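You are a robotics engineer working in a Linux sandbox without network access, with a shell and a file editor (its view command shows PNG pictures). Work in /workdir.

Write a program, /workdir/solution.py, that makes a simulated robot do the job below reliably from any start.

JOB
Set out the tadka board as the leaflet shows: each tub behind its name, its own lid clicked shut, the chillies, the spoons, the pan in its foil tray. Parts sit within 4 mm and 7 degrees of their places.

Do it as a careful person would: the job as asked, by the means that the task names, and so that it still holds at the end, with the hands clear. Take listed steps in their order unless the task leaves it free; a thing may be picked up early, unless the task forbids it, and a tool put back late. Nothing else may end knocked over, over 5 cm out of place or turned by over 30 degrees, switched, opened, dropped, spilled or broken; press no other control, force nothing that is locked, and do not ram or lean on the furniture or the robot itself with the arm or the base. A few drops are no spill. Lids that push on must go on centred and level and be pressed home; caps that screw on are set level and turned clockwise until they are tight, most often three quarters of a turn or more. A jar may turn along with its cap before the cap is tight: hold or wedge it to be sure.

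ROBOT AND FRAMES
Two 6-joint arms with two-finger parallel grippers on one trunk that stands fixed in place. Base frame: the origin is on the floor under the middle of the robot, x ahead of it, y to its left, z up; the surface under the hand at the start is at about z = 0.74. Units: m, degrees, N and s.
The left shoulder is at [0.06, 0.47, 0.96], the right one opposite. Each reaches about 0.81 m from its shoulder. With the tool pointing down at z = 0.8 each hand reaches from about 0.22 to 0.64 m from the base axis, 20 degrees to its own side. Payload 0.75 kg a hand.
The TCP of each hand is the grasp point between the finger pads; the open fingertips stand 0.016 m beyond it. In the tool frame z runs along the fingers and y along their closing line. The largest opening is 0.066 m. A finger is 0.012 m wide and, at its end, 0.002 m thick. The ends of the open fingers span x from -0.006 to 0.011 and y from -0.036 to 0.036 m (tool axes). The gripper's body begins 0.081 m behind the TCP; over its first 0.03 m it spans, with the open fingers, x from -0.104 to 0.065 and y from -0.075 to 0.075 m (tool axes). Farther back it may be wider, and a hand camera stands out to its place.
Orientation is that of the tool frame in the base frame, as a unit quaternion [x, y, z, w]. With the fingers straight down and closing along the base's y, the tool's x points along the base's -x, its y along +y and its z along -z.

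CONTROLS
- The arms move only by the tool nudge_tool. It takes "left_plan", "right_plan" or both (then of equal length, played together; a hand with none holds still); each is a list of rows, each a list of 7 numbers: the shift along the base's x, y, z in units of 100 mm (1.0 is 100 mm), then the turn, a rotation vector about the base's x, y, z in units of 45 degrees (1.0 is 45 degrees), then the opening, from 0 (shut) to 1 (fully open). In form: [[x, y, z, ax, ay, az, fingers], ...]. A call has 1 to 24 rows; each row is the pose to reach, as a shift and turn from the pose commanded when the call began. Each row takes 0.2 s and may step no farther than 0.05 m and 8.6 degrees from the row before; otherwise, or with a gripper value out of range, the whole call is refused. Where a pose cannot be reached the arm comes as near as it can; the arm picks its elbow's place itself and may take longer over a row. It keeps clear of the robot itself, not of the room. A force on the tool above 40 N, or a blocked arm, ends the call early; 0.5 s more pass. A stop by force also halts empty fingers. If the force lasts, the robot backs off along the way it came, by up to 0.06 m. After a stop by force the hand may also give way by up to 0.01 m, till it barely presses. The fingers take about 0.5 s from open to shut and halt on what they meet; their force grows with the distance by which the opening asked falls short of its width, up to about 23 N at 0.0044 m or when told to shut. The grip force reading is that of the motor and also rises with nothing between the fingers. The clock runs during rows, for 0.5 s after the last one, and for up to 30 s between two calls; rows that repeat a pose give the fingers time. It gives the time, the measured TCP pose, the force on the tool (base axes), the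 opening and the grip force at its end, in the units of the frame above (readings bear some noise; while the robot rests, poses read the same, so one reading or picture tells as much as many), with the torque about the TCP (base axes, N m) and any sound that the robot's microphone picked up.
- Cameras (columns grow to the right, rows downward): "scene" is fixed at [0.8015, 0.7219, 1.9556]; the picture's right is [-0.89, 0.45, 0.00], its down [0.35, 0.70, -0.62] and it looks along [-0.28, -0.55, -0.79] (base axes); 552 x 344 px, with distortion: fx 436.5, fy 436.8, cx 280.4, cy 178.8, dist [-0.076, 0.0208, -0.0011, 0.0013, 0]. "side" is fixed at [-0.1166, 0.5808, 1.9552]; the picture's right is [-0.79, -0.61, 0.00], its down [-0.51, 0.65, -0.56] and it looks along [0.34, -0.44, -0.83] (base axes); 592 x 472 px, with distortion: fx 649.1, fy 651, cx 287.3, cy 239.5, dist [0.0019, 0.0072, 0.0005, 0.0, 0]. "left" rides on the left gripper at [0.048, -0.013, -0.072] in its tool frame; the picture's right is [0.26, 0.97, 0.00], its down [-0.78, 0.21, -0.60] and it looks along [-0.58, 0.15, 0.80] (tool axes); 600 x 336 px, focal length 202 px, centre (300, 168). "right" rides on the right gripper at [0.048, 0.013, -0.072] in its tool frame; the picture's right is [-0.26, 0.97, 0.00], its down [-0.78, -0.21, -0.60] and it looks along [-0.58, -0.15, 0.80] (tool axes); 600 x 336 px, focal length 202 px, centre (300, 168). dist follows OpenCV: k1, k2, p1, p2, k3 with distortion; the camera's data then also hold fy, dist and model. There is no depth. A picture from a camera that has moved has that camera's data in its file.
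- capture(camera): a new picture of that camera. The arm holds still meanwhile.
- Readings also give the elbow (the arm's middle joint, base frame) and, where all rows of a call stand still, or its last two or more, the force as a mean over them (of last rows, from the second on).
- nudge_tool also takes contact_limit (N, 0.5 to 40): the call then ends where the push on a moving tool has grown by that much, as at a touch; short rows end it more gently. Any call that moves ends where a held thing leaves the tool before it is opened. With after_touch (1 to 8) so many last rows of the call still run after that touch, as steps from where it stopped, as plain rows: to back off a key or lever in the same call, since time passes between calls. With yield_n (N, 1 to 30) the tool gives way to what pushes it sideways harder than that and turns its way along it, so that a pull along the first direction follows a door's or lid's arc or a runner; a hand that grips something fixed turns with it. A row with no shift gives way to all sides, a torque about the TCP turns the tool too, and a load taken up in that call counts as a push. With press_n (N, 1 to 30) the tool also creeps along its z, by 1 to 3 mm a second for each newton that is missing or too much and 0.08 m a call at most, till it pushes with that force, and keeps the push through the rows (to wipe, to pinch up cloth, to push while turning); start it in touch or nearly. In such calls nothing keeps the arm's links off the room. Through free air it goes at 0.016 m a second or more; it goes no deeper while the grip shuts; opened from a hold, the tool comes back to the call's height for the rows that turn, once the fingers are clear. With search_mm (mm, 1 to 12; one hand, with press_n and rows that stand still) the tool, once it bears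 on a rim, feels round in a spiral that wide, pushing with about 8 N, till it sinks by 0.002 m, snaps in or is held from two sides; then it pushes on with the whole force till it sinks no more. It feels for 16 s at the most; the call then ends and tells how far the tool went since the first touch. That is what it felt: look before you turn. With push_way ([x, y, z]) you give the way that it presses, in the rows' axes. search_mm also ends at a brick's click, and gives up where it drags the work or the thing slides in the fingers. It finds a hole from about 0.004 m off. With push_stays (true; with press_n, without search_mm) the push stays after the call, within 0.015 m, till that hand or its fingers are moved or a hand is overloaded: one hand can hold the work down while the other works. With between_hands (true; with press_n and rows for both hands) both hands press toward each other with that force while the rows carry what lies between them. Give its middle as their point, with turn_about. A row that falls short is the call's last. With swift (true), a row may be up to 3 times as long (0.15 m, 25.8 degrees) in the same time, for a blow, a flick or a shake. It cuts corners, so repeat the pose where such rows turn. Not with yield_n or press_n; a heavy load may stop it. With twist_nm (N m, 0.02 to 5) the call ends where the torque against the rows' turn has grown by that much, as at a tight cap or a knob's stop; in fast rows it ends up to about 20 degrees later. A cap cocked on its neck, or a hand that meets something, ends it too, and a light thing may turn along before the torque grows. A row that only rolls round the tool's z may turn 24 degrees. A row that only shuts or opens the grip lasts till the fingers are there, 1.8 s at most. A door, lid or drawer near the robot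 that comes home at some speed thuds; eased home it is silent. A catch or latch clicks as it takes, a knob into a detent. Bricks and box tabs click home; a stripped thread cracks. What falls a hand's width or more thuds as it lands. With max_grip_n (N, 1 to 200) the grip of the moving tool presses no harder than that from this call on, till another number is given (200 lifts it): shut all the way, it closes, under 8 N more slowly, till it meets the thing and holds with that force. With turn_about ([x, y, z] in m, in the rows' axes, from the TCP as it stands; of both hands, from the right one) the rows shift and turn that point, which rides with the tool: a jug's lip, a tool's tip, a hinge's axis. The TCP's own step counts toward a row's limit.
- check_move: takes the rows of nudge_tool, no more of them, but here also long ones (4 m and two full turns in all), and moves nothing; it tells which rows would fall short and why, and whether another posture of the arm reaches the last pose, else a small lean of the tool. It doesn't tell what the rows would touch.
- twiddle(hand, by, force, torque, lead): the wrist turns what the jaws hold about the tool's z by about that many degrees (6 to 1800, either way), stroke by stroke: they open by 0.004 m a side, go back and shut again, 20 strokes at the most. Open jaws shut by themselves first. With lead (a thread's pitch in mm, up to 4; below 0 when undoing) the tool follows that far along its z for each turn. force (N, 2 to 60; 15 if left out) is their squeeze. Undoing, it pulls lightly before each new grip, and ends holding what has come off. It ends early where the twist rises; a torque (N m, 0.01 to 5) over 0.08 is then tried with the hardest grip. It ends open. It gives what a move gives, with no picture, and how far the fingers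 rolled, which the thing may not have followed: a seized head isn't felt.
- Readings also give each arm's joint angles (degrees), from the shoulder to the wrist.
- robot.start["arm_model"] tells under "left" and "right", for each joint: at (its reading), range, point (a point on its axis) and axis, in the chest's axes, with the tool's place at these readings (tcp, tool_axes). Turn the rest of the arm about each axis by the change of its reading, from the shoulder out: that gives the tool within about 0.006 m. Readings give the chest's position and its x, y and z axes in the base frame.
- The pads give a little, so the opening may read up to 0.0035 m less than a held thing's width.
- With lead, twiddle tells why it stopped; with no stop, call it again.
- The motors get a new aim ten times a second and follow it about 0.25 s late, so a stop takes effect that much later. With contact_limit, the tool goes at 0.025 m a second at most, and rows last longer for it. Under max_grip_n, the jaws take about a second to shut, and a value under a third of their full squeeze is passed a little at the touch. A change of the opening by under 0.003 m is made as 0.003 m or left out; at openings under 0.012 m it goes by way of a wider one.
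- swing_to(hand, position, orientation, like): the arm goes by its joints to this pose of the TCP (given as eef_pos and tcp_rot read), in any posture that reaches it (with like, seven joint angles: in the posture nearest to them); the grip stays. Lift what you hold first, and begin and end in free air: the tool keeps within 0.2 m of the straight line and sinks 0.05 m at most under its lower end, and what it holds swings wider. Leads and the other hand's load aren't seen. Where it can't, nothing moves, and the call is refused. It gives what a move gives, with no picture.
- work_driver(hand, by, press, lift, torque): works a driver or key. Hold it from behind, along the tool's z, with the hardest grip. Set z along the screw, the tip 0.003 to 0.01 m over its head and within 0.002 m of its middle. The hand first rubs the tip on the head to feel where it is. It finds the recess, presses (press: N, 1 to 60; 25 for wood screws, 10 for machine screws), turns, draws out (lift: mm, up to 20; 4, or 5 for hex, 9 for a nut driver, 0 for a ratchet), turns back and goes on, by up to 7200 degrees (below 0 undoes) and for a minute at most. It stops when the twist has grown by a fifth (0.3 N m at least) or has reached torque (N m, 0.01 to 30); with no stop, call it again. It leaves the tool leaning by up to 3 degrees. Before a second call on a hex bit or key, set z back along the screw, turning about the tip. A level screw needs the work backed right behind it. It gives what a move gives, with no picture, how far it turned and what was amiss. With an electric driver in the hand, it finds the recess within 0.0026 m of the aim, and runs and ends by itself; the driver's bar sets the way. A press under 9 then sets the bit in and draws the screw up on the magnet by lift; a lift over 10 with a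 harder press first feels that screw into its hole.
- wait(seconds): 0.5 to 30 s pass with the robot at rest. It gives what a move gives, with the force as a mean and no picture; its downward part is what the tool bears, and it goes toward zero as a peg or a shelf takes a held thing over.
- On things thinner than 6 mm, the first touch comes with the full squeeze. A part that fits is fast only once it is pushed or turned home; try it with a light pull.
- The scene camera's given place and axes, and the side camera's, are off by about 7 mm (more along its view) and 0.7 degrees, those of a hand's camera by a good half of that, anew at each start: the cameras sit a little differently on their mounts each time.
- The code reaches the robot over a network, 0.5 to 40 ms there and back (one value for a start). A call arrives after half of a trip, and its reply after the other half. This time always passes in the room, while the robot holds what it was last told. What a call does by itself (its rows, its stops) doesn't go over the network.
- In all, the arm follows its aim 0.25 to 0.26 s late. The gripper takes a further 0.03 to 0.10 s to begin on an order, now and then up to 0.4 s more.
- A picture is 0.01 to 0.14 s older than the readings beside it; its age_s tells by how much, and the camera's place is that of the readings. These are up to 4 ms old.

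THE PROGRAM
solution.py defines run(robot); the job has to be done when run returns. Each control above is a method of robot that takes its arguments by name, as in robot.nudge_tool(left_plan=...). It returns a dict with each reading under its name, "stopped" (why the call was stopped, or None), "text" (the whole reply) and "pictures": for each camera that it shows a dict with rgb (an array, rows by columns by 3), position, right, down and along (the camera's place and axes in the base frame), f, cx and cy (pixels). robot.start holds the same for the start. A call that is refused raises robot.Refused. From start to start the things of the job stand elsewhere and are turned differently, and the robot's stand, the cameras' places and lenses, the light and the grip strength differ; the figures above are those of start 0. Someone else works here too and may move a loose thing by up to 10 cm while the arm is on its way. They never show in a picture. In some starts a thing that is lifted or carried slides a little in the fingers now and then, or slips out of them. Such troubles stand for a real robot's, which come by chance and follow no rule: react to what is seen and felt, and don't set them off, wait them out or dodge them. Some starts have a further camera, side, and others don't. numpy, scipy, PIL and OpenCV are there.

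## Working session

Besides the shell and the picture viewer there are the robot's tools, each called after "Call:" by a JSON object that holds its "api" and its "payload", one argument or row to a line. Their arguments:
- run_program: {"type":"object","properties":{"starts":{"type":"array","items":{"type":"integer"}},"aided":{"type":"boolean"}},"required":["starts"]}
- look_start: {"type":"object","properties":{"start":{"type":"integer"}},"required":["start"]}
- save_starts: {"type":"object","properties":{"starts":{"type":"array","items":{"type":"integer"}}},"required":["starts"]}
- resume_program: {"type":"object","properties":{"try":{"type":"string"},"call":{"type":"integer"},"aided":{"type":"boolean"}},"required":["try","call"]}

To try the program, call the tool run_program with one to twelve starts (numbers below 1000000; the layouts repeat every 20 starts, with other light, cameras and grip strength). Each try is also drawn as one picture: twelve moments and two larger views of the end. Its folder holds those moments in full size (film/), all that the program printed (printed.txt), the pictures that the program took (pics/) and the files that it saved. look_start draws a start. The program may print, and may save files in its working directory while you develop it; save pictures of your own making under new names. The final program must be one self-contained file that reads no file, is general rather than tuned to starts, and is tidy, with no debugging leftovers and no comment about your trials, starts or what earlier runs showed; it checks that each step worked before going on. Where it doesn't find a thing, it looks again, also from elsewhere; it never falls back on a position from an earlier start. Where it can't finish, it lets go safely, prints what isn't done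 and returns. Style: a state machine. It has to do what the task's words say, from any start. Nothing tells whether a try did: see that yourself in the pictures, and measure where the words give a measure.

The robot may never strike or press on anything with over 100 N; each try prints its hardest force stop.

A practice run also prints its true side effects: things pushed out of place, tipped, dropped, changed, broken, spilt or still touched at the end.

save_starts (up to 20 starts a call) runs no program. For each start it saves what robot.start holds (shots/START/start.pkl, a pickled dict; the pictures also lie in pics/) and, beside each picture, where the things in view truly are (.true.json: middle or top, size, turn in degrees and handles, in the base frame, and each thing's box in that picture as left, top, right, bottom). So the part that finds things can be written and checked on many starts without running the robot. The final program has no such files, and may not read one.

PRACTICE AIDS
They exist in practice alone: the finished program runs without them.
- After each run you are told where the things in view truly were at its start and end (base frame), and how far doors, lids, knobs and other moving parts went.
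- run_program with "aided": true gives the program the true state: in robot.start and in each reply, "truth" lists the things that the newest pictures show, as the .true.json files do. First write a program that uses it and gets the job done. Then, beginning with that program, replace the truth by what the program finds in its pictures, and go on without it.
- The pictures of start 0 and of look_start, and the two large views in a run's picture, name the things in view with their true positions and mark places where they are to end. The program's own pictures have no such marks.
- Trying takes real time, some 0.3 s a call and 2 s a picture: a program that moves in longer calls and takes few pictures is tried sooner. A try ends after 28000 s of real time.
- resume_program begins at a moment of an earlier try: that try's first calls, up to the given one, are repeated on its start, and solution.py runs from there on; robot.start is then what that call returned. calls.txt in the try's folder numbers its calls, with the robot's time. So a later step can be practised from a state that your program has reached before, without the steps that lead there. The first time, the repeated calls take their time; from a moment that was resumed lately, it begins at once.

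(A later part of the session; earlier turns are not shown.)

Call:
{"api": "run_program", "payload": {
  "starts": [101,103,106,107,108,109,110,112,114,115,116,118],
  "aided": true
}}

```text
start 101: the program ran to its end; ended at 448 s after 270 calls; force stops 0; side effects: none; picture: runs/076_start101/film.png
truly, at the start (base frame, m): tadka board middle [0.483, 0.03, 0.771], turned -87.0 degrees; ghee tub middle [0.607, -0.195, 0.773], turned -90.0 degrees; hing tub middle [0.527, -0.195, 0.773], turned -90.0 degrees; cumin tub middle [0.607, -0.355, 0.773], turned -90.0 degrees; mustard tub middle [0.527, -0.275, 0.773], turned -90.0 degrees; garlic tub middle [0.539, -0.364, 0.773], turned 158.0 degrees; turmeric tub middle [0.596, -0.288, 0.773], turned 118.0 degrees; large ghee spoon middle [0.609, 0.313, 0.818], turned -92.0 degrees; medium cumin spoon middle [0.61, 0.417, 0.811], turned -92.0 degrees; small hing spoon middle [0.606, 0.366, 0.806], turned -92.0 degrees; foil drip tray middle [0.505, 0.426, 0.762], turned -92.0 degrees; black tadka pan middle [0.377, 0.386, 0.77], turned -84.0 degrees; whole chilli middle [0.433, 0.294, 0.755], turned -101.0 degrees; whole chilli middle [0.485, 0.291, 0.755], turned -92.0 degrees; whole chilli middle [0.538, 0.289, 0.755], turned -83.0 degrees; yellow lid middle [0.367, -0.275, 0.755], turned 90.0 degrees
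truly, at the end (base frame, m): tadka board middle [0.405, 0.008, 0.771], turned -90.0 degrees; ghee tub middle [0.607, -0.195, 0.773], turned -90.0 degrees; hing tub middle [0.527, -0.195, 0.773], turned -90.0 degrees; cumin tub middle [0.607, -0.355, 0.773], turned -90.0 degrees; mustard tub middle [0.527, -0.275, 0.773], turned -90.0 degrees; garlic tub middle [0.539, -0.364, 0.773], turned 158.0 degrees; turmeric tub middle [0.596, -0.288, 0.773], turned 118.0 degrees; large ghee spoon middle [0.609, 0.313, 0.818], turned -92.0 degrees; medium cumin spoon middle [0.61, 0.417, 0.811], turned -92.0 degrees; small hing spoon middle [0.606, 0.366, 0.806], turned -92.0 degrees; foil drip tray middle [0.344, 0.079, 0.766], turned -145.0 degrees; black tadka pan middle [0.377, 0.386, 0.77], turned -84.0 degrees; whole chilli middle [0.433, 0.294, 0.755], turned -101.0 degrees; whole chilli middle [0.485, 0.291, 0.755], turned -92.0 degrees; whole chilli middle [0.538, 0.289, 0.755], turned -83.0 degrees; yellow lid middle [0.367, -0.275, 0.755], turned 90.0 degrees
P l 0 7/6y11 | (57.4 8.3) 5/5y11 (57.9 12.8) 5/5y11 6/6y11 | (58.4 6.8) 0/0y12 (58.6 9.4) 0/0y12 1/0y12 | (58.3 6.2) 1/0y12 (58.7 9.4) 0/0y12 1/0y12
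Not done: ghee tub, hing tub, cumin tub, mustard tub, garlic tub, turmeric tub, yellow lid, green lid, red lid, black lid, white lid, blue lid, left chilli, middle chilli, right chilli, medium spoon, small spoon, large spoon, pan

start 103: the program ran to its end; ended at 308 s after 184 calls; force stops 0; side effects: none; picture: runs/076_start103/film.png
truly, at the start (base frame, m): tadka board middle [0.54, 0.015, 0.771], turned -90.0 degrees; ghee tub middle [0.597, -0.182, 0.773], turned 69.0 degrees; hing tub middle [0.517, -0.19, 0.773], turned -26.0 degrees; cumin tub middle [0.607, -0.355, 0.773], turned -90.0 degrees; mustard tub middle [0.527, -0.275, 0.773], turned -90.0 degrees; garlic tub middle [0.527, -0.355, 0.773], turned -90.0 degrees; turmeric tub middle [0.607, -0.275, 0.773], turned -90.0 degrees; large ghee spoon middle [0.617, 0.27, 0.818], turned -88.0 degrees; medium cumin spoon middle [0.611, 0.374, 0.811], turned -88.0 degrees; small hing spoon middle [0.61, 0.322, 0.806], turned -88.0 degrees; foil drip tray middle [0.505, 0.375, 0.762], turned -88.0 degrees; black tadka pan middle [0.38, 0.326, 0.77], turned -80.0 degrees; whole chilli middle [0.443, 0.238, 0.755], turned -97.0 degrees; whole chilli middle [0.495, 0.239, 0.755], turned -88.0 degrees; whole chilli middle [0.548, 0.241, 0.755], turned -79.0 degrees; yellow lid middle [0.38, -0.278, 0.755], turned 94.0 degrees
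truly, at the end (base frame, m): tadka board middle [0.413, 0.002, 0.771], turned -90.0 degrees; ghee tub middle [0.597, -0.182, 0.773], turned 69.0 degrees; hing tub middle [0.517, -0.19, 0.773], turned -26.0 degrees; cumin tub middle [0.607, -0.355, 0.773], turned -90.0 degrees; mustard tub middle [0.527, -0.275, 0.773], turned -90.0 degrees; garlic tub middle [0.527, -0.355, 0.773], turned -90.0 degrees; turmeric tub middle [0.607, -0.275, 0.773], turned -90.0 degrees; large ghee spoon middle [0.617, 0.27, 0.818], turned -88.0 degrees; medium cumin spoon middle [0.611, 0.374, 0.811], turned -88.0 degrees; small hing spoon middle [0.61, 0.322, 0.806], turned -88.0 degrees; foil drip tray middle [0.352, 0.073, 0.766], turned 102.0 degrees; black tadka pan middle [0.38, 0.326, 0.77], turned -80.0 degrees; whole chilli middle [0.443, 0.238, 0.755], turned -97.0 degrees; whole chilli middle [0.495, 0.239, 0.755], turned -88.0 degrees; whole chilli middle [0.548, 0.241, 0.755], turned -79.0 degrees; yellow lid middle [0.38, -0.278, 0.755], turned 94.0 degrees
P l 0 9/8y13 | (55.7 8.2) 7/6y14 (57.3 11.6) 5/5y13 6/5y13 | (57.3 7.9) 5/5y13 (57.6 11.1) 5/5y13 6/5y13 | (57.2 9.3) 6/4y13 (58.1 9.8) 5/4y13 1/0y12
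Not done: ghee tub, hing tub, cumin tub, mustard tub, garlic tub, turmeric tub, yellow lid, green lid, red lid, black lid, white lid, blue lid, left chilli, middle chilli, right chilli, medium spoon, small spoon, large spoon, pan

start 106: the program ran to its end; ended at 322 s after 200 calls; force stops 0; side effects: none; picture: runs/076_start106/film.png
truly, at the start (base frame, m): tadka board middle [0.569, -0.021, 0.771], turned 176.0 degrees; ghee tub middle [0.672, -0.231, 0.773], turned -33.0 degrees; hing tub middle [0.577, -0.245, 0.773], turned -90.0 degrees; cumin tub middle [0.657, -0.405, 0.773], turned -90.0 degrees; mustard tub middle [0.577, -0.325, 0.773], turned -90.0 degrees; garlic tub middle [0.577, -0.405, 0.773], turned -90.0 degrees; turmeric tub middle [0.656, -0.338, 0.773], turned -123.0 degrees; large ghee spoon middle [0.674, 0.265, 0.818], turned -90.0 degrees; medium cumin spoon middle [0.672, 0.369, 0.811], turned -90.0 degrees; small hing spoon middle [0.669, 0.317, 0.806], turned -90.0 degrees; foil drip tray middle [0.566, 0.373, 0.762], turned -90.0 degrees; black tadka pan middle [0.44, 0.329, 0.77], turned -82.0 degrees; whole chilli middle [0.499, 0.239, 0.755], turned -99.0 degrees; whole chilli middle [0.552, 0.238, 0.755], turned -90.0 degrees; whole chilli middle [0.604, 0.238, 0.755], turned -81.0 degrees; yellow lid middle [0.417, -0.325, 0.755], turned 90.0 degrees
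truly, at the end (base frame, m): tadka board middle [0.42, -0.021, 0.771], turned -91.0 degrees; ghee tub middle [0.673, -0.232, 0.773], turned -34.0 degrees; hing tub middle [0.578, -0.246, 0.773], turned -90.0 degrees; cumin tub middle [0.658, -0.406, 0.773], turned -90.0 degrees; mustard tub middle [0.578, -0.326, 0.773], turned -90.0 degrees; garlic tub middle [0.578, -0.406, 0.773], turned -90.0 degrees; turmeric tub middle [0.657, -0.339, 0.773], turned -123.0 degrees; large ghee spoon middle [0.674, 0.265, 0.818], turned -90.0 degrees; medium cumin spoon middle [0.672, 0.369, 0.811], turned -90.0 degrees; small hing spoon middle [0.669, 0.317, 0.806], turned -90.0 degrees; foil drip tray middle [0.361, 0.052, 0.765], turned 101.0 degrees; black tadka pan middle [0.44, 0.329, 0.77], turned -82.0 degrees; whole chilli middle [0.499, 0.239, 0.755], turned -99.0 degrees; whole chilli middle [0.552, 0.238, 0.755], turned -90.0 degrees; whole chilli middle [0.604, 0.238, 0.755], turned -81.0 degrees; yellow lid middle [0.418, -0.325, 0.755], turned 90.0 degrees
Not done: ghee tub, hing tub, cumin tub, mustard tub, garlic tub, turmeric tub, yellow lid, green lid, red lid, black lid, white lid, blue lid, left chilli, middle chilli, right chilli, medium spoon, small spoon, large spoon, pan

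start 107: the program ran to its end; ended at 356 s after 212 calls; force stops 0; side effects: none; picture: runs/076_start107/film.png
truly, at the start (base frame, m): tadka board middle [0.439, 0.025, 0.771], turned -89.0 degrees; ghee tub middle [0.557, -0.203, 0.773], turned -93.0 degrees; hing tub middle [0.469, -0.184, 0.773], turned -69.0 degrees; cumin tub middle [0.548, -0.363, 0.773], turned -93.0 degrees; mustard tub middle [0.473, -0.279, 0.773], turned -93.0 degrees; garlic tub middle [0.469, -0.359, 0.773], turned -93.0 degrees; turmeric tub middle [0.553, -0.283, 0.773], turned -93.0 degrees; large ghee spoon middle [0.556, 0.291, 0.818], turned -88.0 degrees; medium cumin spoon middle [0.55, 0.395, 0.811], turned -88.0 degrees; small hing spoon middle [0.549, 0.343, 0.806], turned -88.0 degrees; foil drip tray middle [0.445, 0.396, 0.762], turned -88.0 degrees; black tadka pan middle [0.32, 0.347, 0.77], turned -80.0 degrees; whole chilli middle [0.382, 0.259, 0.755], turned -97.0 degrees; whole chilli middle [0.434, 0.26, 0.755], turned -88.0 degrees; whole chilli middle [0.487, 0.262, 0.755], turned -79.0 degrees; yellow lid middle [0.313, -0.27, 0.755], turned 87.0 degrees
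truly, at the end (base frame, m): tadka board middle [0.433, 0.03, 0.771], turned -89.0 degrees; ghee tub middle [0.557, -0.203, 0.773], turned -93.0 degrees; hing tub middle [0.469, -0.184, 0.773], turned -69.0 degrees; cumin tub middle [0.548, -0.363, 0.773], turned -93.0 degrees; mustard tub middle [0.473, -0.279, 0.773], turned -93.0 degrees; garlic tub middle [0.469, -0.359, 0.773], turned -93.0 degrees; turmeric tub middle [0.553, -0.283, 0.773], turned -93.0 degrees; large ghee spoon middle [0.556, 0.291, 0.818], turned -88.0 degrees; medium cumin spoon middle [0.55, 0.395, 0.811], turned -88.0 degrees; small hing spoon middle [0.549, 0.343, 0.806], turned -88.0 degrees; foil drip tray middle [0.372, 0.101, 0.765], turned 148.0 degrees; black tadka pan middle [0.321, 0.317, 0.77], turned -80.0 degrees; whole chilli middle [0.382, 0.259, 0.755], turned -97.0 degrees; whole chilli middle [0.434, 0.26, 0.755], turned -88.0 degrees; whole chilli middle [0.487, 0.262, 0.755], turned -79.0 degrees; yellow lid middle [0.313, -0.27, 0.755], turned 87.0 degrees
P l 0 9/8y10 | (55.8 8.1) 7/6y9 (56.4 11.1) 6/6y9 6/6y9 | (57.1 7.4) 1/0y9 (58.3 8.8) 0/0y9 1/0y11 | (57.9 7.2) 1/0y11 (58.2 8.2) 1/0y11 0/0y12
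Not done: ghee tub, hing tub, cumin tub, mustard tub, garlic tub, turmeric tub, yellow lid, green lid, red lid, black lid, white lid, blue lid, left chilli, middle chilli, right chilli, medium spoon, small spoon, large spoon, pan

start 108: the program ran to its end; ended at 302 s after 183 calls; force stops 0; side effects: none; picture: runs/076_start108/film.png
truly, at the start (base frame, m): tadka board middle [0.479, -0.022, 0.771], turned -90.0 degrees; ghee tub middle [0.557, -0.245, 0.773], turned -90.0 degrees; hing tub middle [0.497, -0.23, 0.773], turned -161.0 degrees; cumin tub middle [0.572, -0.411, 0.773], turned 138.0 degrees; mustard tub middle [0.477, -0.325, 0.773], turned -90.0 degrees; garlic tub middle [0.477, -0.405, 0.773], turned -90.0 degrees; turmeric tub middle [0.573, -0.311, 0.773], turned 171.0 degrees; large ghee spoon middle [0.567, 0.215, 0.818], turned -94.0 degrees; medium cumin spoon middle [0.572, 0.319, 0.811], turned -94.0 degrees; small hing spoon middle [0.566, 0.267, 0.806], turned -94.0 degrees; foil drip tray middle [0.467, 0.331, 0.762], turned -94.0 degrees; black tadka pan middle [0.338, 0.296, 0.77], turned -86.0 degrees; whole chilli middle [0.39, 0.202, 0.755], turned -103.0 degrees; whole chilli middle [0.443, 0.197, 0.755], turned -94.0 degrees; whole chilli middle [0.495, 0.193, 0.755], turned -85.0 degrees; yellow lid middle [0.317, -0.325, 0.755], turned 90.0 degrees
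truly, at the end (base frame, m): tadka board middle [0.423, -0.017, 0.771], turned -90.0 degrees; ghee tub middle [0.557, -0.245, 0.773], turned -90.0 degrees; hing tub middle [0.497, -0.23, 0.773], turned -161.0 degrees; cumin tub middle [0.572, -0.411, 0.773], turned 138.0 degrees; mustard tub middle [0.477, -0.325, 0.773], turned -90.0 degrees; garlic tub middle [0.477, -0.405, 0.773], turned -90.0 degrees; turmeric tub middle [0.573, -0.311, 0.773], turned 171.0 degrees; large ghee spoon middle [0.567, 0.215, 0.818], turned -94.0 degrees; medium cumin spoon middle [0.572, 0.319, 0.811], turned -94.0 degrees; small hing spoon middle [0.566, 0.267, 0.806], turned -94.0 degrees; foil drip tray middle [0.365, 0.052, 0.774], turned 101.0 degrees; black tadka pan middle [0.338, 0.296, 0.77], turned -86.0 degrees; whole chilli middle [0.39, 0.202, 0.755], turned -103.0 degrees; whole chilli middle [0.443, 0.197, 0.755], turned -94.0 degrees; whole chilli middle [0.495, 0.193, 0.755], turned -85.0 degrees; yellow lid middle [0.317, -0.325, 0.755], turned 90.0 degrees
Not done: ghee tub, hing tub, cumin tub, mustard tub, garlic tub, turmeric tub, yellow lid, green lid, red lid, black lid, white lid, blue lid, left chilli, middle chilli, right chilli, medium spoon, small spoon, large spoon, pan

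start 109: the program ran to its end; ended at 592 s after 420 calls; force stops 1, the hardest at 40 N; side effects: none; picture: runs/076_start109/film.png
truly, at the start (base frame, m): tadka board middle [0.51, -0.031, 0.771], turned -88.0 degrees; ghee tub middle [0.607, -0.245, 0.773], turned -90.0 degrees; hing tub middle [0.527, -0.245, 0.773], turned -90.0 degrees; cumin tub middle [0.607, -0.405, 0.773], turned -90.0 degrees; mustard tub middle [0.527, -0.325, 0.773], turned -90.0 degrees; garlic tub middle [0.527, -0.405, 0.773], turned -90.0 degrees; turmeric tub middle [0.592, -0.314, 0.773], turned -94.0 degrees; large ghee spoon middle [0.622, 0.219, 0.818], turned -94.0 degrees; medium cumin spoon middle [0.625, 0.323, 0.811], turned -94.0 degrees; small hing spoon middle [0.62, 0.271, 0.806], turned -94.0 degrees; foil drip tray middle [0.52, 0.333, 0.762], turned -94.0 degrees; black tadka pan middle [0.391, 0.296, 0.77], turned -86.0 degrees; whole chilli middle [0.446, 0.203, 0.755], turned -103.0 degrees; whole chilli middle [0.498, 0.199, 0.755], turned -94.0 degrees; whole chilli middle [0.555, 0.19, 0.755], turned 117.0 degrees; yellow lid middle [0.367, -0.325, 0.755], turned 90.0 degrees
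truly, at the end (base frame, m): tadka board middle [0.416, -0.007, 0.771], turned -90.0 degrees; ghee tub middle [0.607, -0.245, 0.773], turned -90.0 degrees; hing tub middle [0.527, -0.245, 0.773], turned -90.0 degrees; cumin tub middle [0.607, -0.405, 0.773], turned -90.0 degrees; mustard tub middle [0.527, -0.325, 0.773], turned -90.0 degrees; garlic tub middle [0.527, -0.405, 0.773], turned -90.0 degrees; turmeric tub middle [0.592, -0.314, 0.773], turned -94.0 degrees; large ghee spoon middle [0.622, 0.219, 0.818], turned -94.0 degrees; medium cumin spoon middle [0.625, 0.323, 0.811], turned -94.0 degrees; small hing spoon middle [0.62, 0.271, 0.806], turned -94.0 degrees; foil drip tray middle [0.355, 0.064, 0.765], turned 35.0 degrees; black tadka pan middle [0.391, 0.296, 0.77], turned -86.0 degrees; whole chilli middle [0.446, 0.203, 0.755], turned -103.0 degrees; whole chilli middle [0.498, 0.199, 0.755], turned -94.0 degrees; whole chilli middle [0.555, 0.19, 0.755], turned 117.0 degrees; yellow lid middle [0.367, -0.325, 0.755], turned 90.0 degrees
take the part (foil tray): the fingers missed it
n row 1 (left hand): the force on the tool passed its limit at 40 N (the readings are from after the stop); the commanded pose is now the measured one
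P l 0 9/5y14 | (54.9 8.3) 8/7y13 (57.0 13.2) 8/7y13 8/7y12 | (57.8 7.8) 6/6y13 (58.4 10.7) 6/6y13 7/6y11 | (57.7 7.6) 5/5y11 (59.1 7.7) 0/0y12 0/0y12
ew(arm.picture(), arm.q)
                    ~~~~~~~~~~~^^
  File "solution.py", line 2531, in g
    before=after(s,None,None,*a,**k); r=f(s,*a,**k)
                                        ~^^^^^^^^^^
  File "solution.py", line 1435, in picture
    return self.robot.capture(camera=self.hand)["pictures"][self.hand]
           ~~~~~~~~~~~~~~~~~~^^^^^^^^^^^^^^^^^^
  File "solution.py", line 2505, in call
    if len(s.log)>globals().get('_MAX',2500): raise RuntimeError('too many calls')
                                              ^^^^^^^^^^^^^^^^^^^^^^^^^^^^^^^^^^^^
RuntimeError: too many calls

start 110: the program ran to its end; ended at 389 s after 238 calls; force stops 0; side effects: none; picture: runs/076_start110/film.png
truly, at the start (base frame, m): tadka board middle [0.585, -0.076, 0.771], turned -94.0 degrees; ghee tub middle [0.654, -0.299, 0.773], turned -89.0 degrees; hing tub middle [0.574, -0.3, 0.773], turned -89.0 degrees; cumin tub middle [0.655, -0.459, 0.773], turned -89.0 degrees; mustard tub middle [0.556, -0.369, 0.773], turned 102.0 degrees; garlic tub middle [0.575, -0.46, 0.773], turned -89.0 degrees; turmeric tub middle [0.655, -0.379, 0.773], turned -89.0 degrees; large ghee spoon middle [0.679, 0.189, 0.818], turned -87.0 degrees; medium cumin spoon middle [0.67, 0.292, 0.811], turned -87.0 degrees; small hing spoon middle [0.671, 0.24, 0.806], turned -87.0 degrees; foil drip tray middle [0.565, 0.291, 0.762], turned -87.0 degrees; black tadka pan middle [0.441, 0.239, 0.77], turned -79.0 degrees; whole chilli middle [0.506, 0.152, 0.755], turned -96.0 degrees; whole chilli middle [0.558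, 0.155, 0.755], turned -87.0 degrees; whole chilli middle [0.61, 0.158, 0.755], turned -78.0 degrees; yellow lid middle [0.415, -0.381, 0.755], turned 91.0 degrees
truly, at the end (base frame, m): tadka board middle [0.427, -0.046, 0.771], turned -90.0 degrees; ghee tub middle [0.654, -0.299, 0.773], turned -89.0 degrees; hing tub middle [0.574, -0.3, 0.773], turned -89.0 degrees; cumin tub middle [0.655, -0.459, 0.773], turned -89.0 degrees; mustard tub middle [0.556, -0.369, 0.773], turned 102.0 degrees; garlic tub middle [0.575, -0.46, 0.773], turned -89.0 degrees; turmeric tub middle [0.655, -0.379, 0.773], turned -89.0 degrees; large ghee spoon middle [0.679, 0.189, 0.818], turned -87.0 degrees; medium cumin spoon middle [0.67, 0.292, 0.811], turned -87.0 degrees; small hing spoon middle [0.671, 0.24, 0.806], turned -87.0 degrees; foil drip tray middle [0.367, 0.026, 0.766], turned 147.0 degrees; black tadka pan middle [0.441, 0.239, 0.77], turned -79.0 degrees; whole chilli middle [0.506, 0.152, 0.755], turned -96.0 degrees; whole chilli middle [0.558, 0.155, 0.755], turned -87.0 degrees; whole chilli middle [0.61, 0.158, 0.755], turned -78.0 degrees; yellow lid middle [0.415, -0.381, 0.755], turned 91.0 degrees
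P l 0 7/6y11 | (57.1 8.2) 1/0y10 (57.0 13.0) 0/0y10 0/0y12 | (57.6 6.6) 1/0y12 (57.7 11.2) 0/0y11 0/0y12 | (57.9 6.7) 1/0y12 (57.8 11.1) 1/0y12 1/0y12
Not done: ghee tub, hing tub, cumin tub, mustard tub, garlic tub, turmeric tub, yellow lid, green lid, red lid, black lid, white lid, blue lid, left chilli, middle chilli, right chilli, medium spoon, small spoon, large spoon, pan

start 112: the program ran to its end; ended at 402 s after 245 calls; force stops 0; side effects: none; picture: runs/076_start112/film.png
truly, at the start (base frame, m): tadka board middle [0.529, 0.029, 0.771], turned -94.0 degrees; ghee tub middle [0.668, -0.198, 0.773], turned -90.0 degrees; hing tub middle [0.588, -0.198, 0.773], turned -90.0 degrees; cumin tub middle [0.654, -0.344, 0.773], turned -86.0 degrees; mustard tub middle [0.597, -0.271, 0.773], turned -52.0 degrees; garlic tub middle [0.574, -0.363, 0.773], turned 16.0 degrees; turmeric tub middle [0.667, -0.278, 0.773], turned -90.0 degrees; large ghee spoon middle [0.654, 0.281, 0.818], turned -90.0 degrees; medium cumin spoon middle [0.651, 0.385, 0.811], turned -90.0 degrees; small hing spoon middle [0.649, 0.333, 0.806], turned -90.0 degrees; foil drip tray middle [0.545, 0.388, 0.762], turned -90.0 degrees; black tadka pan middle [0.419, 0.343, 0.77], turned -82.0 degrees; whole chilli middle [0.479, 0.253, 0.755], turned -99.0 degrees; whole chilli middle [0.532, 0.253, 0.755], turned -90.0 degrees; whole chilli middle [0.584, 0.253, 0.755], turned -81.0 degrees; yellow lid middle [0.427, -0.277, 0.755], turned 90.0 degrees
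truly, at the end (base frame, m): tadka board middle [0.449, 0.006, 0.771], turned -89.0 degrees; ghee tub middle [0.668, -0.198, 0.773], turned -90.0 degrees; hing tub middle [0.588, -0.198, 0.773], turned -90.0 degrees; cumin tub middle [0.654, -0.344, 0.773], turned -86.0 degrees; mustard tub middle [0.597, -0.271, 0.773], turned -52.0 degrees; garlic tub middle [0.574, -0.363, 0.773], turned 16.0 degrees; turmeric tub middle [0.667, -0.278, 0.773], turned -90.0 degrees; large ghee spoon middle [0.654, 0.281, 0.818], turned -90.0 degrees; medium cumin spoon middle [0.651, 0.385, 0.811], turned -90.0 degrees; small hing spoon middle [0.649, 0.333, 0.806], turned -90.0 degrees; foil drip tray middle [0.388, 0.076, 0.766], turned 103.0 degrees; black tadka pan middle [0.419, 0.343, 0.77], turned -82.0 degrees; whole chilli middle [0.479, 0.253, 0.755], turned -99.0 degrees; whole chilli middle [0.532, 0.253, 0.755], turned -90.0 degrees; whole chilli middle [0.584, 0.253, 0.755], turned -81.0 degrees; yellow lid middle [0.427, -0.277, 0.755], turned 90.0 degrees
P l 0 6/6y13 | (56.3 7.4) 5/5y13 (56.6 9.8) 6/5y12 6/6y12 | (56.4 7.6) 5/5y12 (57.4 11.3) 6/5y12 6/5y12 | (56.4 10.1) 7/4y13 (56.5 13.3) 7/4y13 7/4y13
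P l 0 7/4y13 | (55.1 8.5) 8/7y13 (58.5 9.7) 6/5y13 6/6y12 | (57.6 7.7) 6/5y12 (58.8 8.2) 6/5y12 6/5y12 | (58.5 7.3) 5/5y12 (58.9 8.0) 5/4y12 5/5y11
P l 0 6/6y11 | (56.8 10.2) 5/5y11 (57.4 16.4) 6/5y11 6/6y11 | (57.1 8.0) 5/4y12 (57.5 12.2) 1/0y12 1/0y12 | (57.2 7.3) 1/0y11 (57.6 12.3) 1/0y11 1/0y12
Not done: ghee tub, hing tub, cumin tub, mustard tub, garlic tub, turmeric tub, yellow lid, green lid, red lid, black lid, white lid, blue lid, left chilli, middle chilli, right chilli, medium spoon, small spoon, large spoon, pan

start 114: the program ran to its end; ended at 443 s after 262 calls; force stops 0; side effects: none; picture: runs/076_start114/film.png
truly, at the start (base frame, m): tadka board middle [0.441, 0.026, 0.771], turned -2.0 degrees; ghee tub middle [0.588, -0.182, 0.773], turned -163.0 degrees; hing tub middle [0.492, -0.18, 0.773], turned -87.0 degrees; cumin tub middle [0.579, -0.336, 0.773], turned -87.0 degrees; mustard tub middle [0.495, -0.26, 0.773], turned -87.0 degrees; garlic tub middle [0.499, -0.339, 0.773], turned -87.0 degrees; turmeric tub middle [0.575, -0.256, 0.773], turned -87.0 degrees; large ghee spoon middle [0.569, 0.281, 0.818], turned -84.0 degrees; medium cumin spoon middle [0.556, 0.385, 0.811], turned -84.0 degrees; small hing spoon middle [0.559, 0.333, 0.806], turned -84.0 degrees; foil drip tray middle [0.451, 0.378, 0.762], turned -84.0 degrees; black tadka pan middle [0.33, 0.321, 0.77], turned -76.0 degrees; whole chilli middle [0.398, 0.237, 0.755], turned -93.0 degrees; whole chilli middle [0.45, 0.242, 0.755], turned -84.0 degrees; whole chilli middle [0.502, 0.247, 0.755], turned -75.0 degrees; yellow lid middle [0.328, -0.286, 0.755], turned 96.0 degrees
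truly, at the end (base frame, m): tadka board middle [0.354, 0.006, 0.771], turned -1.0 degrees; ghee tub middle [0.588, -0.182, 0.773], turned -163.0 degrees; hing tub middle [0.492, -0.18, 0.773], turned -87.0 degrees; cumin tub middle [0.579, -0.336, 0.773], turned -87.0 degrees; mustard tub middle [0.495, -0.26, 0.773], turned -87.0 degrees; garlic tub middle [0.499, -0.339, 0.773], turned -87.0 degrees; turmeric tub middle [0.575, -0.256, 0.773], turned -87.0 degrees; large ghee spoon middle [0.569, 0.281, 0.818], turned -84.0 degrees; medium cumin spoon middle [0.557, 0.385, 0.811], turned -84.0 degrees; small hing spoon middle [0.559, 0.333, 0.806], turned -84.0 degrees; foil drip tray middle [0.282, -0.053, 0.765], turned -149.0 degrees; black tadka pan middle [0.33, 0.321, 0.77], turned -76.0 degrees; whole chilli middle [0.398, 0.237, 0.755], turned -93.0 degrees; whole chilli middle [0.45, 0.242, 0.755], turned -84.0 degrees; whole chilli middle [0.502, 0.247, 0.755], turned -75.0 degrees; yellow lid middle [0.328, -0.286, 0.755], turned 96.0 degrees
P l 0 7/6y11 | (56.5 8.3) 5/4y10 (56.3 8.2) 5/4y9 5/4y9 | (56.9 6.6) 1/0y10 (57.0 9.6) 0/0y9 0/0y9 | (56.6 6.5) 0/0y9 (56.6 9.1) 0/0y9 0/0y9
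Not done: ghee tub, hing tub, cumin tub, mustard tub, garlic tub, turmeric tub, yellow lid, green lid, red lid, black lid, white lid, blue lid, left chilli, middle chilli, right chilli, medium spoon, small spoon, large spoon, pan

start 115: the program ran to its end; ended at 492 s after 336 calls; force stops 0; side effects: none; picture: runs/076_start115/film.png
truly, at the start (base frame, m): tadka board middle [0.509, 0.029, 0.771], turned -86.0 degrees; ghee tub middle [0.568, -0.183, 0.773], turned 162.0 degrees; hing tub middle [0.482, -0.184, 0.773], turned 76.0 degrees; cumin tub middle [0.557, -0.355, 0.773], turned -90.0 degrees; mustard tub middle [0.483, -0.262, 0.773], turned 36.0 degrees; garlic tub middle [0.477, -0.355, 0.773], turned -90.0 degrees; turmeric tub middle [0.557, -0.275, 0.773], turned -90.0 degrees; large ghee spoon middle [0.694, 0.278, 0.743], turned -78.0 degrees; medium cumin spoon middle [0.571, 0.388, 0.811], turned -92.0 degrees; small hing spoon middle [0.567, 0.336, 0.806], turned -92.0 degrees; foil drip tray middle [0.466, 0.396, 0.762], turned -92.0 degrees; black tadka pan middle [0.338, 0.355, 0.77], turned -84.0 degrees; whole chilli middle [0.395, 0.263, 0.755], turned -101.0 degrees; whole chilli middle [0.447, 0.261, 0.755], turned -92.0 degrees; whole chilli middle [0.5, 0.259, 0.755], turned -83.0 degrees; yellow lid middle [0.317, -0.275, 0.755], turned 90.0 degrees
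truly, at the end (base frame, m): tadka board middle [0.424, 0.007, 0.771], turned -89.0 degrees; ghee tub middle [0.568, -0.183, 0.773], turned 162.0 degrees; hing tub middle [0.482, -0.184, 0.773], turned 76.0 degrees; cumin tub middle [0.557, -0.355, 0.773], turned -90.0 degrees; mustard tub middle [0.483, -0.262, 0.773], turned 36.0 degrees; garlic tub middle [0.477, -0.355, 0.773], turned -90.0 degrees; turmeric tub middle [0.557, -0.275, 0.773], turned -90.0 degrees; large ghee spoon middle [0.694, 0.278, 0.743], turned -78.0 degrees; medium cumin spoon middle [0.571, 0.388, 0.811], turned -92.0 degrees; small hing spoon middle [0.567, 0.336, 0.806], turned -92.0 degrees; foil drip tray middle [0.362, 0.077, 0.766], turned 148.0 degrees; black tadka pan middle [0.338, 0.355, 0.77], turned -84.0 degrees; whole chilli middle [0.395, 0.263, 0.755], turned -101.0 degrees; whole chilli middle [0.447, 0.261, 0.755], turned -92.0 degrees; whole chilli middle [0.5, 0.259, 0.755], turned -83.0 degrees; yellow lid middle [0.317, -0.275, 0.755], turned 90.0 degrees
P l 0 9/5y10 | (55.3 8.9) 7/7y8 (56.4 12.9) 7/6y8 7/6y8 | (57.0 7.8) 5/5y8 (57.7 9.4) 0/0y9 1/1y10 | (58.4 6.8) 1/0y12 (58.2 10.0) 1/0y11 1/0y12
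Not done: ghee tub, hing tub, cumin tub, mustard tub, garlic tub, turmeric tub, yellow lid, green lid, red lid, black lid, white lid, blue lid, left chilli, middle chilli, right chilli, medium spoon, small spoon, large spoon, pan

start 116: the program ran to its end; ended at 344 s after 214 calls; force stops 0; side effects: none; picture: runs/076_start116/film.png
truly, at the start (base frame, m): tadka board middle [0.468, 0.032, 0.771], turned -89.0 degrees; ghee tub middle [0.568, -0.199, 0.773], turned -91.0 degrees; hing tub middle [0.469, -0.2, 0.773], turned -169.0 degrees; cumin tub middle [0.564, -0.359, 0.773], turned -91.0 degrees; mustard tub middle [0.486, -0.278, 0.773], turned -91.0 degrees; garlic tub middle [0.484, -0.357, 0.773], turned -91.0 degrees; turmeric tub middle [0.557, -0.266, 0.773], turned 49.0 degrees; large ghee spoon middle [0.552, 0.276, 0.818], turned -91.0 degrees; medium cumin spoon middle [0.551, 0.38, 0.811], turned -91.0 degrees; small hing spoon middle [0.548, 0.328, 0.806], turned -91.0 degrees; foil drip tray middle [0.445, 0.385, 0.762], turned -91.0 degrees; black tadka pan middle [0.318, 0.342, 0.77], turned -83.0 degrees; whole chilli middle [0.377, 0.252, 0.755], turned -100.0 degrees; whole chilli middle [0.429, 0.251, 0.755], turned -91.0 degrees; whole chilli middle [0.482, 0.25, 0.755], turned -82.0 degrees; yellow lid middle [0.326, -0.274, 0.755], turned 89.0 degrees
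truly, at the end (base frame, m): tadka board middle [0.423, 0.012, 0.771], turned -88.0 degrees; ghee tub middle [0.568, -0.199, 0.773], turned -91.0 degrees; hing tub middle [0.469, -0.2, 0.773], turned -169.0 degrees; cumin tub middle [0.564, -0.359, 0.773], turned -91.0 degrees; mustard tub middle [0.486, -0.278, 0.773], turned -91.0 degrees; garlic tub middle [0.484, -0.357, 0.773], turned -91.0 degrees; turmeric tub middle [0.557, -0.266, 0.773], turned 49.0 degrees; large ghee spoon middle [0.552, 0.276, 0.818], turned -91.0 degrees; medium cumin spoon middle [0.551, 0.38, 0.811], turned -91.0 degrees; small hing spoon middle [0.548, 0.328, 0.806], turned -91.0 degrees; foil drip tray middle [0.361, 0.082, 0.766], turned 104.0 degrees; black tadka pan middle [0.318, 0.342, 0.77], turned -83.0 degrees; whole chilli middle [0.377, 0.252, 0.755], turned -100.0 degrees; whole chilli middle [0.429, 0.251, 0.755], turned -91.0 degrees; whole chilli middle [0.482, 0.25, 0.755], turned -82.0 degrees; yellow lid middle [0.326, -0.274, 0.755], turned 89.0 degrees
P l 0 6/5y12 | (57.4 7.8) 0/0y12 (57.6 11.0) 0/0y12 1/0y12 | (57.8 6.7) 0/0y11 (58.1 10.6) 0/0y11 1/0y12 | (58.4 7.0) 0/0y12 (58.5 11.1) 0/0y12 1/0y12
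Not done: ghee tub, hing tub, cumin tub, mustard tub, garlic tub, turmeric tub, yellow lid, green lid, red lid, black lid, white lid, blue lid, left chilli, middle chilli, right chilli, medium spoon, small spoon, large spoon, pan

start 118: the program ran to its end; ended at 317 s after 191 calls; force stops 0; side effects: none; picture: runs/076_start118/film.png
truly, at the start (base frame, m): tadka board middle [0.511, -0.027, 0.771], turned -92.0 degrees; ghee tub middle [0.557, -0.245, 0.773], turned -90.0 degrees; hing tub middle [0.477, -0.245, 0.773], turned -90.0 degrees; cumin tub middle [0.557, -0.405, 0.773], turned -90.0 degrees; mustard tub middle [0.477, -0.325, 0.773], turned -90.0 degrees; garlic tub middle [0.494, -0.408, 0.773], turned -97.0 degrees; turmeric tub middle [0.557, -0.325, 0.773], turned -90.0 degrees; large ghee spoon middle [0.566, 0.266, 0.818], turned -89.0 degrees; medium cumin spoon middle [0.562, 0.37, 0.811], turned -89.0 degrees; small hing spoon middle [0.561, 0.318, 0.806], turned -89.0 degrees; foil drip tray middle [0.456, 0.372, 0.762], turned -89.0 degrees; black tadka pan middle [0.331, 0.325, 0.77], turned -81.0 degrees; whole chilli middle [0.392, 0.236, 0.755], turned -98.0 degrees; whole chilli middle [0.445, 0.237, 0.755], turned -89.0 degrees; whole chilli middle [0.497, 0.238, 0.755], turned -80.0 degrees; yellow lid middle [0.3, -0.312, 0.755], turned 110.0 degrees
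truly, at the end (base frame, m): tadka board middle [0.418, 0.002, 0.771], turned -89.0 degrees; ghee tub middle [0.557, -0.245, 0.773], turned -90.0 degrees; hing tub middle [0.477, -0.245, 0.773], turned -90.0 degrees; cumin tub middle [0.557, -0.405, 0.773], turned -90.0 degrees; mustard tub middle [0.477, -0.325, 0.773], turned -90.0 degrees; garlic tub middle [0.494, -0.408, 0.773], turned -97.0 degrees; turmeric tub middle [0.557, -0.325, 0.773], turned -90.0 degrees; large ghee spoon middle [0.566, 0.266, 0.818], turned -89.0 degrees; medium cumin spoon middle [0.562, 0.37, 0.811], turned -89.0 degrees; small hing spoon middle [0.561, 0.318, 0.806], turned -89.0 degrees; foil drip tray middle [0.357, 0.072, 0.766], turned 103.0 degrees; black tadka pan middle [0.331, 0.325, 0.77], turned -81.0 degrees; whole chilli middle [0.392, 0.236, 0.755], turned -98.0 degrees; whole chilli middle [0.445, 0.237, 0.755], turned -89.0 degrees; whole chilli middle [0.497, 0.238, 0.755], turned -80.0 degrees; yellow lid middle [0.3, -0.312, 0.755], turned 110.0 degrees
P l 0 10/6y12 | (56.5 9.2) 6/6y14 (57.0 13.4) 6/5y14 6/6y13 | (56.7 8.0) 6/6y14 (57.8 9.0) 5/5y12 6/6y12 | (57.0 7.6) 5/4y12 (59.9 8.3) 1/0y12 1/0y12
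Not done: ghee tub, hing tub, cumin tub, mustard tub, garlic tub, turmeric tub, yellow lid, green lid, red lid, black lid, white lid, blue lid, left chilli, middle chilli, right chilli, medium spoon, small spoon, large spoon, pan
```

```bash
cd /workdir/dev; cat > pk2.py <<'E'
"""pk2.py RUNGLOB: per-call wrist force along the poke, tip r and z, foil state"""
from util import *
import re
for run in sorted(sum((glob.glob(f'/workdir/runs/{g}*') for g in sys.argv[1:]),[])):
    L=pickle.load(open(run+'/log.pkl','rb')); txt=open(run+'/log.txt').read(); name=os.path.basename(run); R,_,_=rec(name)
    S=pickle.load(open(run+'/snap.pkl','rb')); cal=snap(name,len(S)-1).calibration
    for m in list(re.finditer(r'COAX foil tray #(\d+).*?CHECK foil tray #(\d+)',txt,re.S))[:3]:
        a,b=int(m[1]),int(m[2]); out=[]; board=[r for r in R if a<=r['call']<=b][0]['board']; G=board@Foil().goal
        for i in range(a,b+1):
            n,k,r=L[i]
            if n!='nudge_tool' or not k.get('left_plan') or r['left_gripper_width']>.004: continue
            T=tool_at(cal,'left',r); p=apply(inverse(G)@T,FINGER_EDGES[1])/MM
            if p[2]>17: out.append('|') if out and out[-1]!='|' else 0; continue
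            q=readq('left',r); T0,J=forward('left',q); tau=np.r_[r['left_ft_torque'],r['left_contact_force']]@J
            Jt=(lever(apply(T0,FINGER_EDGES[1])-T0[:3,3])@J)[3:]; d=G[:3,:3]@unit(p*(1,1,0)); t=truth_of(r,'foil')
            f=-tau[4]/(d@Jt[:,4])
            out.append(f"{f:.1f}" if norm(p[:2])<54 else f"<{f:.1f} z{p[2]:.1f} t{t['tilt'] if t else '?'}>")
        print(name[-3:],' '.join(out))
print('lever',d@Jt[:,4],Jt[2,4])
E
python3 pk2.py 076; cd ..; dev/part.sh 076_start108 "foil" 220; dev/part.sh 076_start109 "foil" 220 | head -50
```

```text
PLAN foil tray #78 t170
 left head 23->-136 lean 20 off 0mm 67d cpu 1.2
 refit foil tray p28 ok 0.81/381 change r[-0. -0. 0.] s[ 0. -0.4 0.8] 
GRASP foil tray #85 t185
 nip 5.5/0.1 4.7/0.1 4.7/0.0 4.3/0.3 4.3/0.0 5.1/0.1 3.9/0.7 3.9/0.4 3.9/0.7 3.9/0.8 4.3/0.1 4.3/1.0 4.3/0.1 3.9/1.0 4.3/0.4 3.9/2.3
 w 23.8 g 0.0
PLAN foil tray #123 t228
 left head 30->-136 lean 20 off 0mm 67d cpu 1.3
 refit foil tray p31 ok 0.81/383 change r[-0. -0. 0.] s[-1. 3.1 0.1] 
GRASP foil tray #129 t238
 nip 4.7/0.1 3.5/0.7 3.1/0.4 2.7/1.6 3.1/0.0 3.1/0.7 2.7/1.7 3.1/0.1 2.7/2.0 2.7/1.3 2.7/1.6 3.5/0.1 2.7/0.1 2.7/3.1
 w 2.7 g 3.6
 held p32 0.88/85 r[ 7.3 -0.8 -2.7] s[ 0.4 -1.4 6. ] w 3.1 
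 held p33 0.87/86 r[ 8.3 0.7 -3.1] s[-1.7 -2.3 4.7] w 3.1 
 held p34 0.91/85 r[ 9.3 -0.5 -3.4] s[-1. -1.6 2.9] w 3.1 
 lower [0. 0.] -> 2.5 r[ 0.2 0.1 -0. ] s[-0.4 0.4 1.5] [-2.4, 2.8, 5.0]
 refit foil tray p37 ok ... change r[ 1. 1.1 67.5] s[-1.3 -0.6 -0.8] miss r[-1.4 0.2 0. ] s[ 0.6 -1.3 -0.8] 
real 478s
PLAN foil tray #77 t165
 left head 23->-134 lean 20 off 0mm 68d cpu 1.2
 refit foil tray p28 ok ... change r[-0.1 -1. -0. ] s[-0.1 0.1 0.1] 
GRASP foil tray #83 t175
 nip 4.3/0.0 4.8/0.1 4.9/0.1 3.4/0.0 3.6/0.2 3.2/0.1 2.4/0.0 2.9/0.0 1.5/0.0 2.2/0.2 2.4/0.0 2.8/0.2 3.1/0.1 2.2/0.0 1.5/0.0 3.2/0.0 2.2/0.0 2.7/0.1 2.7/0.1 2.2/0.0 2.4/0.2 2.9/0.1 1.5/0.1 2.4/0.0 1.8/0.0 1.5/0.0 3.2/0.0
 !! Setback the fingers missed it
RECOVER foil tray #158 t251
PLAN foil tray #161 t254
 left head 23->-134 lean 21 off 0mm 68d cpu 1.2
 refit foil tray p31 FAIL ... change r[0. 0. 0.] s[0. 0. 0.] 
 LOST foil tray
FIND foil tray #167 t265
 search foil tray [504. 297. 748.] tilt 0
 missing [] cpu 1
PLAN foil tray #174 t277
 left head 45->-134 lean 20 off 0mm 90d cpu 1.1
 refit foil tray p37 ok 0.85/375 change r[ 0. -0. 0.] s[ 0.2 -0. 0.5] 
GRASP foil tray #180 t286
 nip 4.3/1.5 4.8/0.1 5.0/0.1 4.5/0.3 4.3/0.3 4.8/0.1 4.1/2.7
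 w 24.1 g 0.1
PLAN foil tray #199 t309
 left head 30->-134 lean 20 off 0mm 67d cpu 1.2
 refit foil tray p40 ok 0.84/374 change r[-0. -0. -0.] s[ 2.9 -1.3 0.3] 
GRASP foil tray #205 t320
 nip 3.8/0.2 3.8/0.7 3.6/0.5 3.4/1.9 3.5/1.1 3.5/1.4 3.4/1.6 3.4/1.6 3.6/0.1 3.4/1.4 3.2/1.7 3.2/2.2 3.2/2.6
 w 3.5 g 2.8
 held p41 0.94/78 r[ 3.4 0. -1.2] s[-3.5 0.1 3.5] w 3.4 
 held p42 0.95/79 r[ 3.5 0.2 -1.3] s[-3.4 0.1 3.7] w 3.4 
 lower [0. 0.] -> 1.2 r[ 0. 0. -0.2] s[-0.4 0. 0.2] [-0.5, -1.5, 1.2]
 refit foil tray p45 ok ... change r[-4.6 -4.3 67.5] s[ 0.5 -1.1 5.6] miss r[ 5.8 -1.5 0.1] s[1.1 0.5 5.6] 
 EVENT left sed its limit at 40 N (the readings are from after the stop) None
RECOVER foil tray #261 t391
PLAN foil tray #264 t394
 right head 92->46 lean 19 off 0mm 45d cpu 1.7
 refit foil tray p49 ok ... change r[-1.1 1.3 -0.2] s[1.2 1.1 0.3] miss r[ 4.5 -2.6 -0.1] s[-0. 1.7 6. ] 
GRASP foil tray #271 t409
 nip 4.6/0.1 5.0/0.1 3.9/0.1 3.6/0.2 4.3/0.1 3.4/1.7 3.5/1.8 3.5/1.4 4.1/0.2 4.1/0.1 2.9/1.9 3.2/2.8
 w 3.2 g 2.6
 held p50 0.94/71 r[-3.6 2.6 1.5] s[-1.1 -1.3 -0.6] w 3.2 
 held p51 0.96/71 r[-4.1 2.4 1.6] s[-1.2 -1.2 -0.9] w 3.2 
 held p52 0.96/73 r[-3.1 1.8 1.2] s[ 1.2 -1.4 0.4] w 3.2 
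 lower [0. 0.] -> 4.9 r[ 0.3 -0.1 -0. ] s[0.5 1.7 3.9] [-0.8, -3.0, 1.0]
 refit foil tray p55 ok ... change r[ 3.9 -8. 44.9] s[5.6 6.1 8. ] miss r[ 5.8 6.4 -0. ] s[-6. 5.6 8. ] 
PLAN foil tray #324 t464
 left head 69->46 lean 28 off 0mm 23d cpu 1.6
 refit foil tray p58 ok ... change r[-0.6 -0.3 -0. ] s[ 0.2 0.3 -0.1] miss r[6.1 5.8 0. ] s[-6.3 5.8 7.9] 
GRASP foil tray #332 t486
 nip 4.2/0.3 4.6/0.9 4.1/0.7 4.3/0.4 3.4/0.5 3.1/0.8 2.8/1.4 3.4/0.5 3.5/0.1 3.5/0.1 3.1/0.1 2.8/1.7 3.4/0.1 3.4/0.0 3.5/0.3 2.9/1.1 2.7/2.6
 w 2.8 g 2.8
 held p59 0.97/62 r[-3.4 1.7 1.3] s[ 1.2 0.7 -1.5] w 2.8 Traceback (most recent call last):
  File "/workdir/dev/pk2.py", line 19, in <module>
    print('lever',d@Jt[:,4],Jt[2,4])
                  ^
NameError: name 'd' is not defined. Did you mean: 'id'?
```

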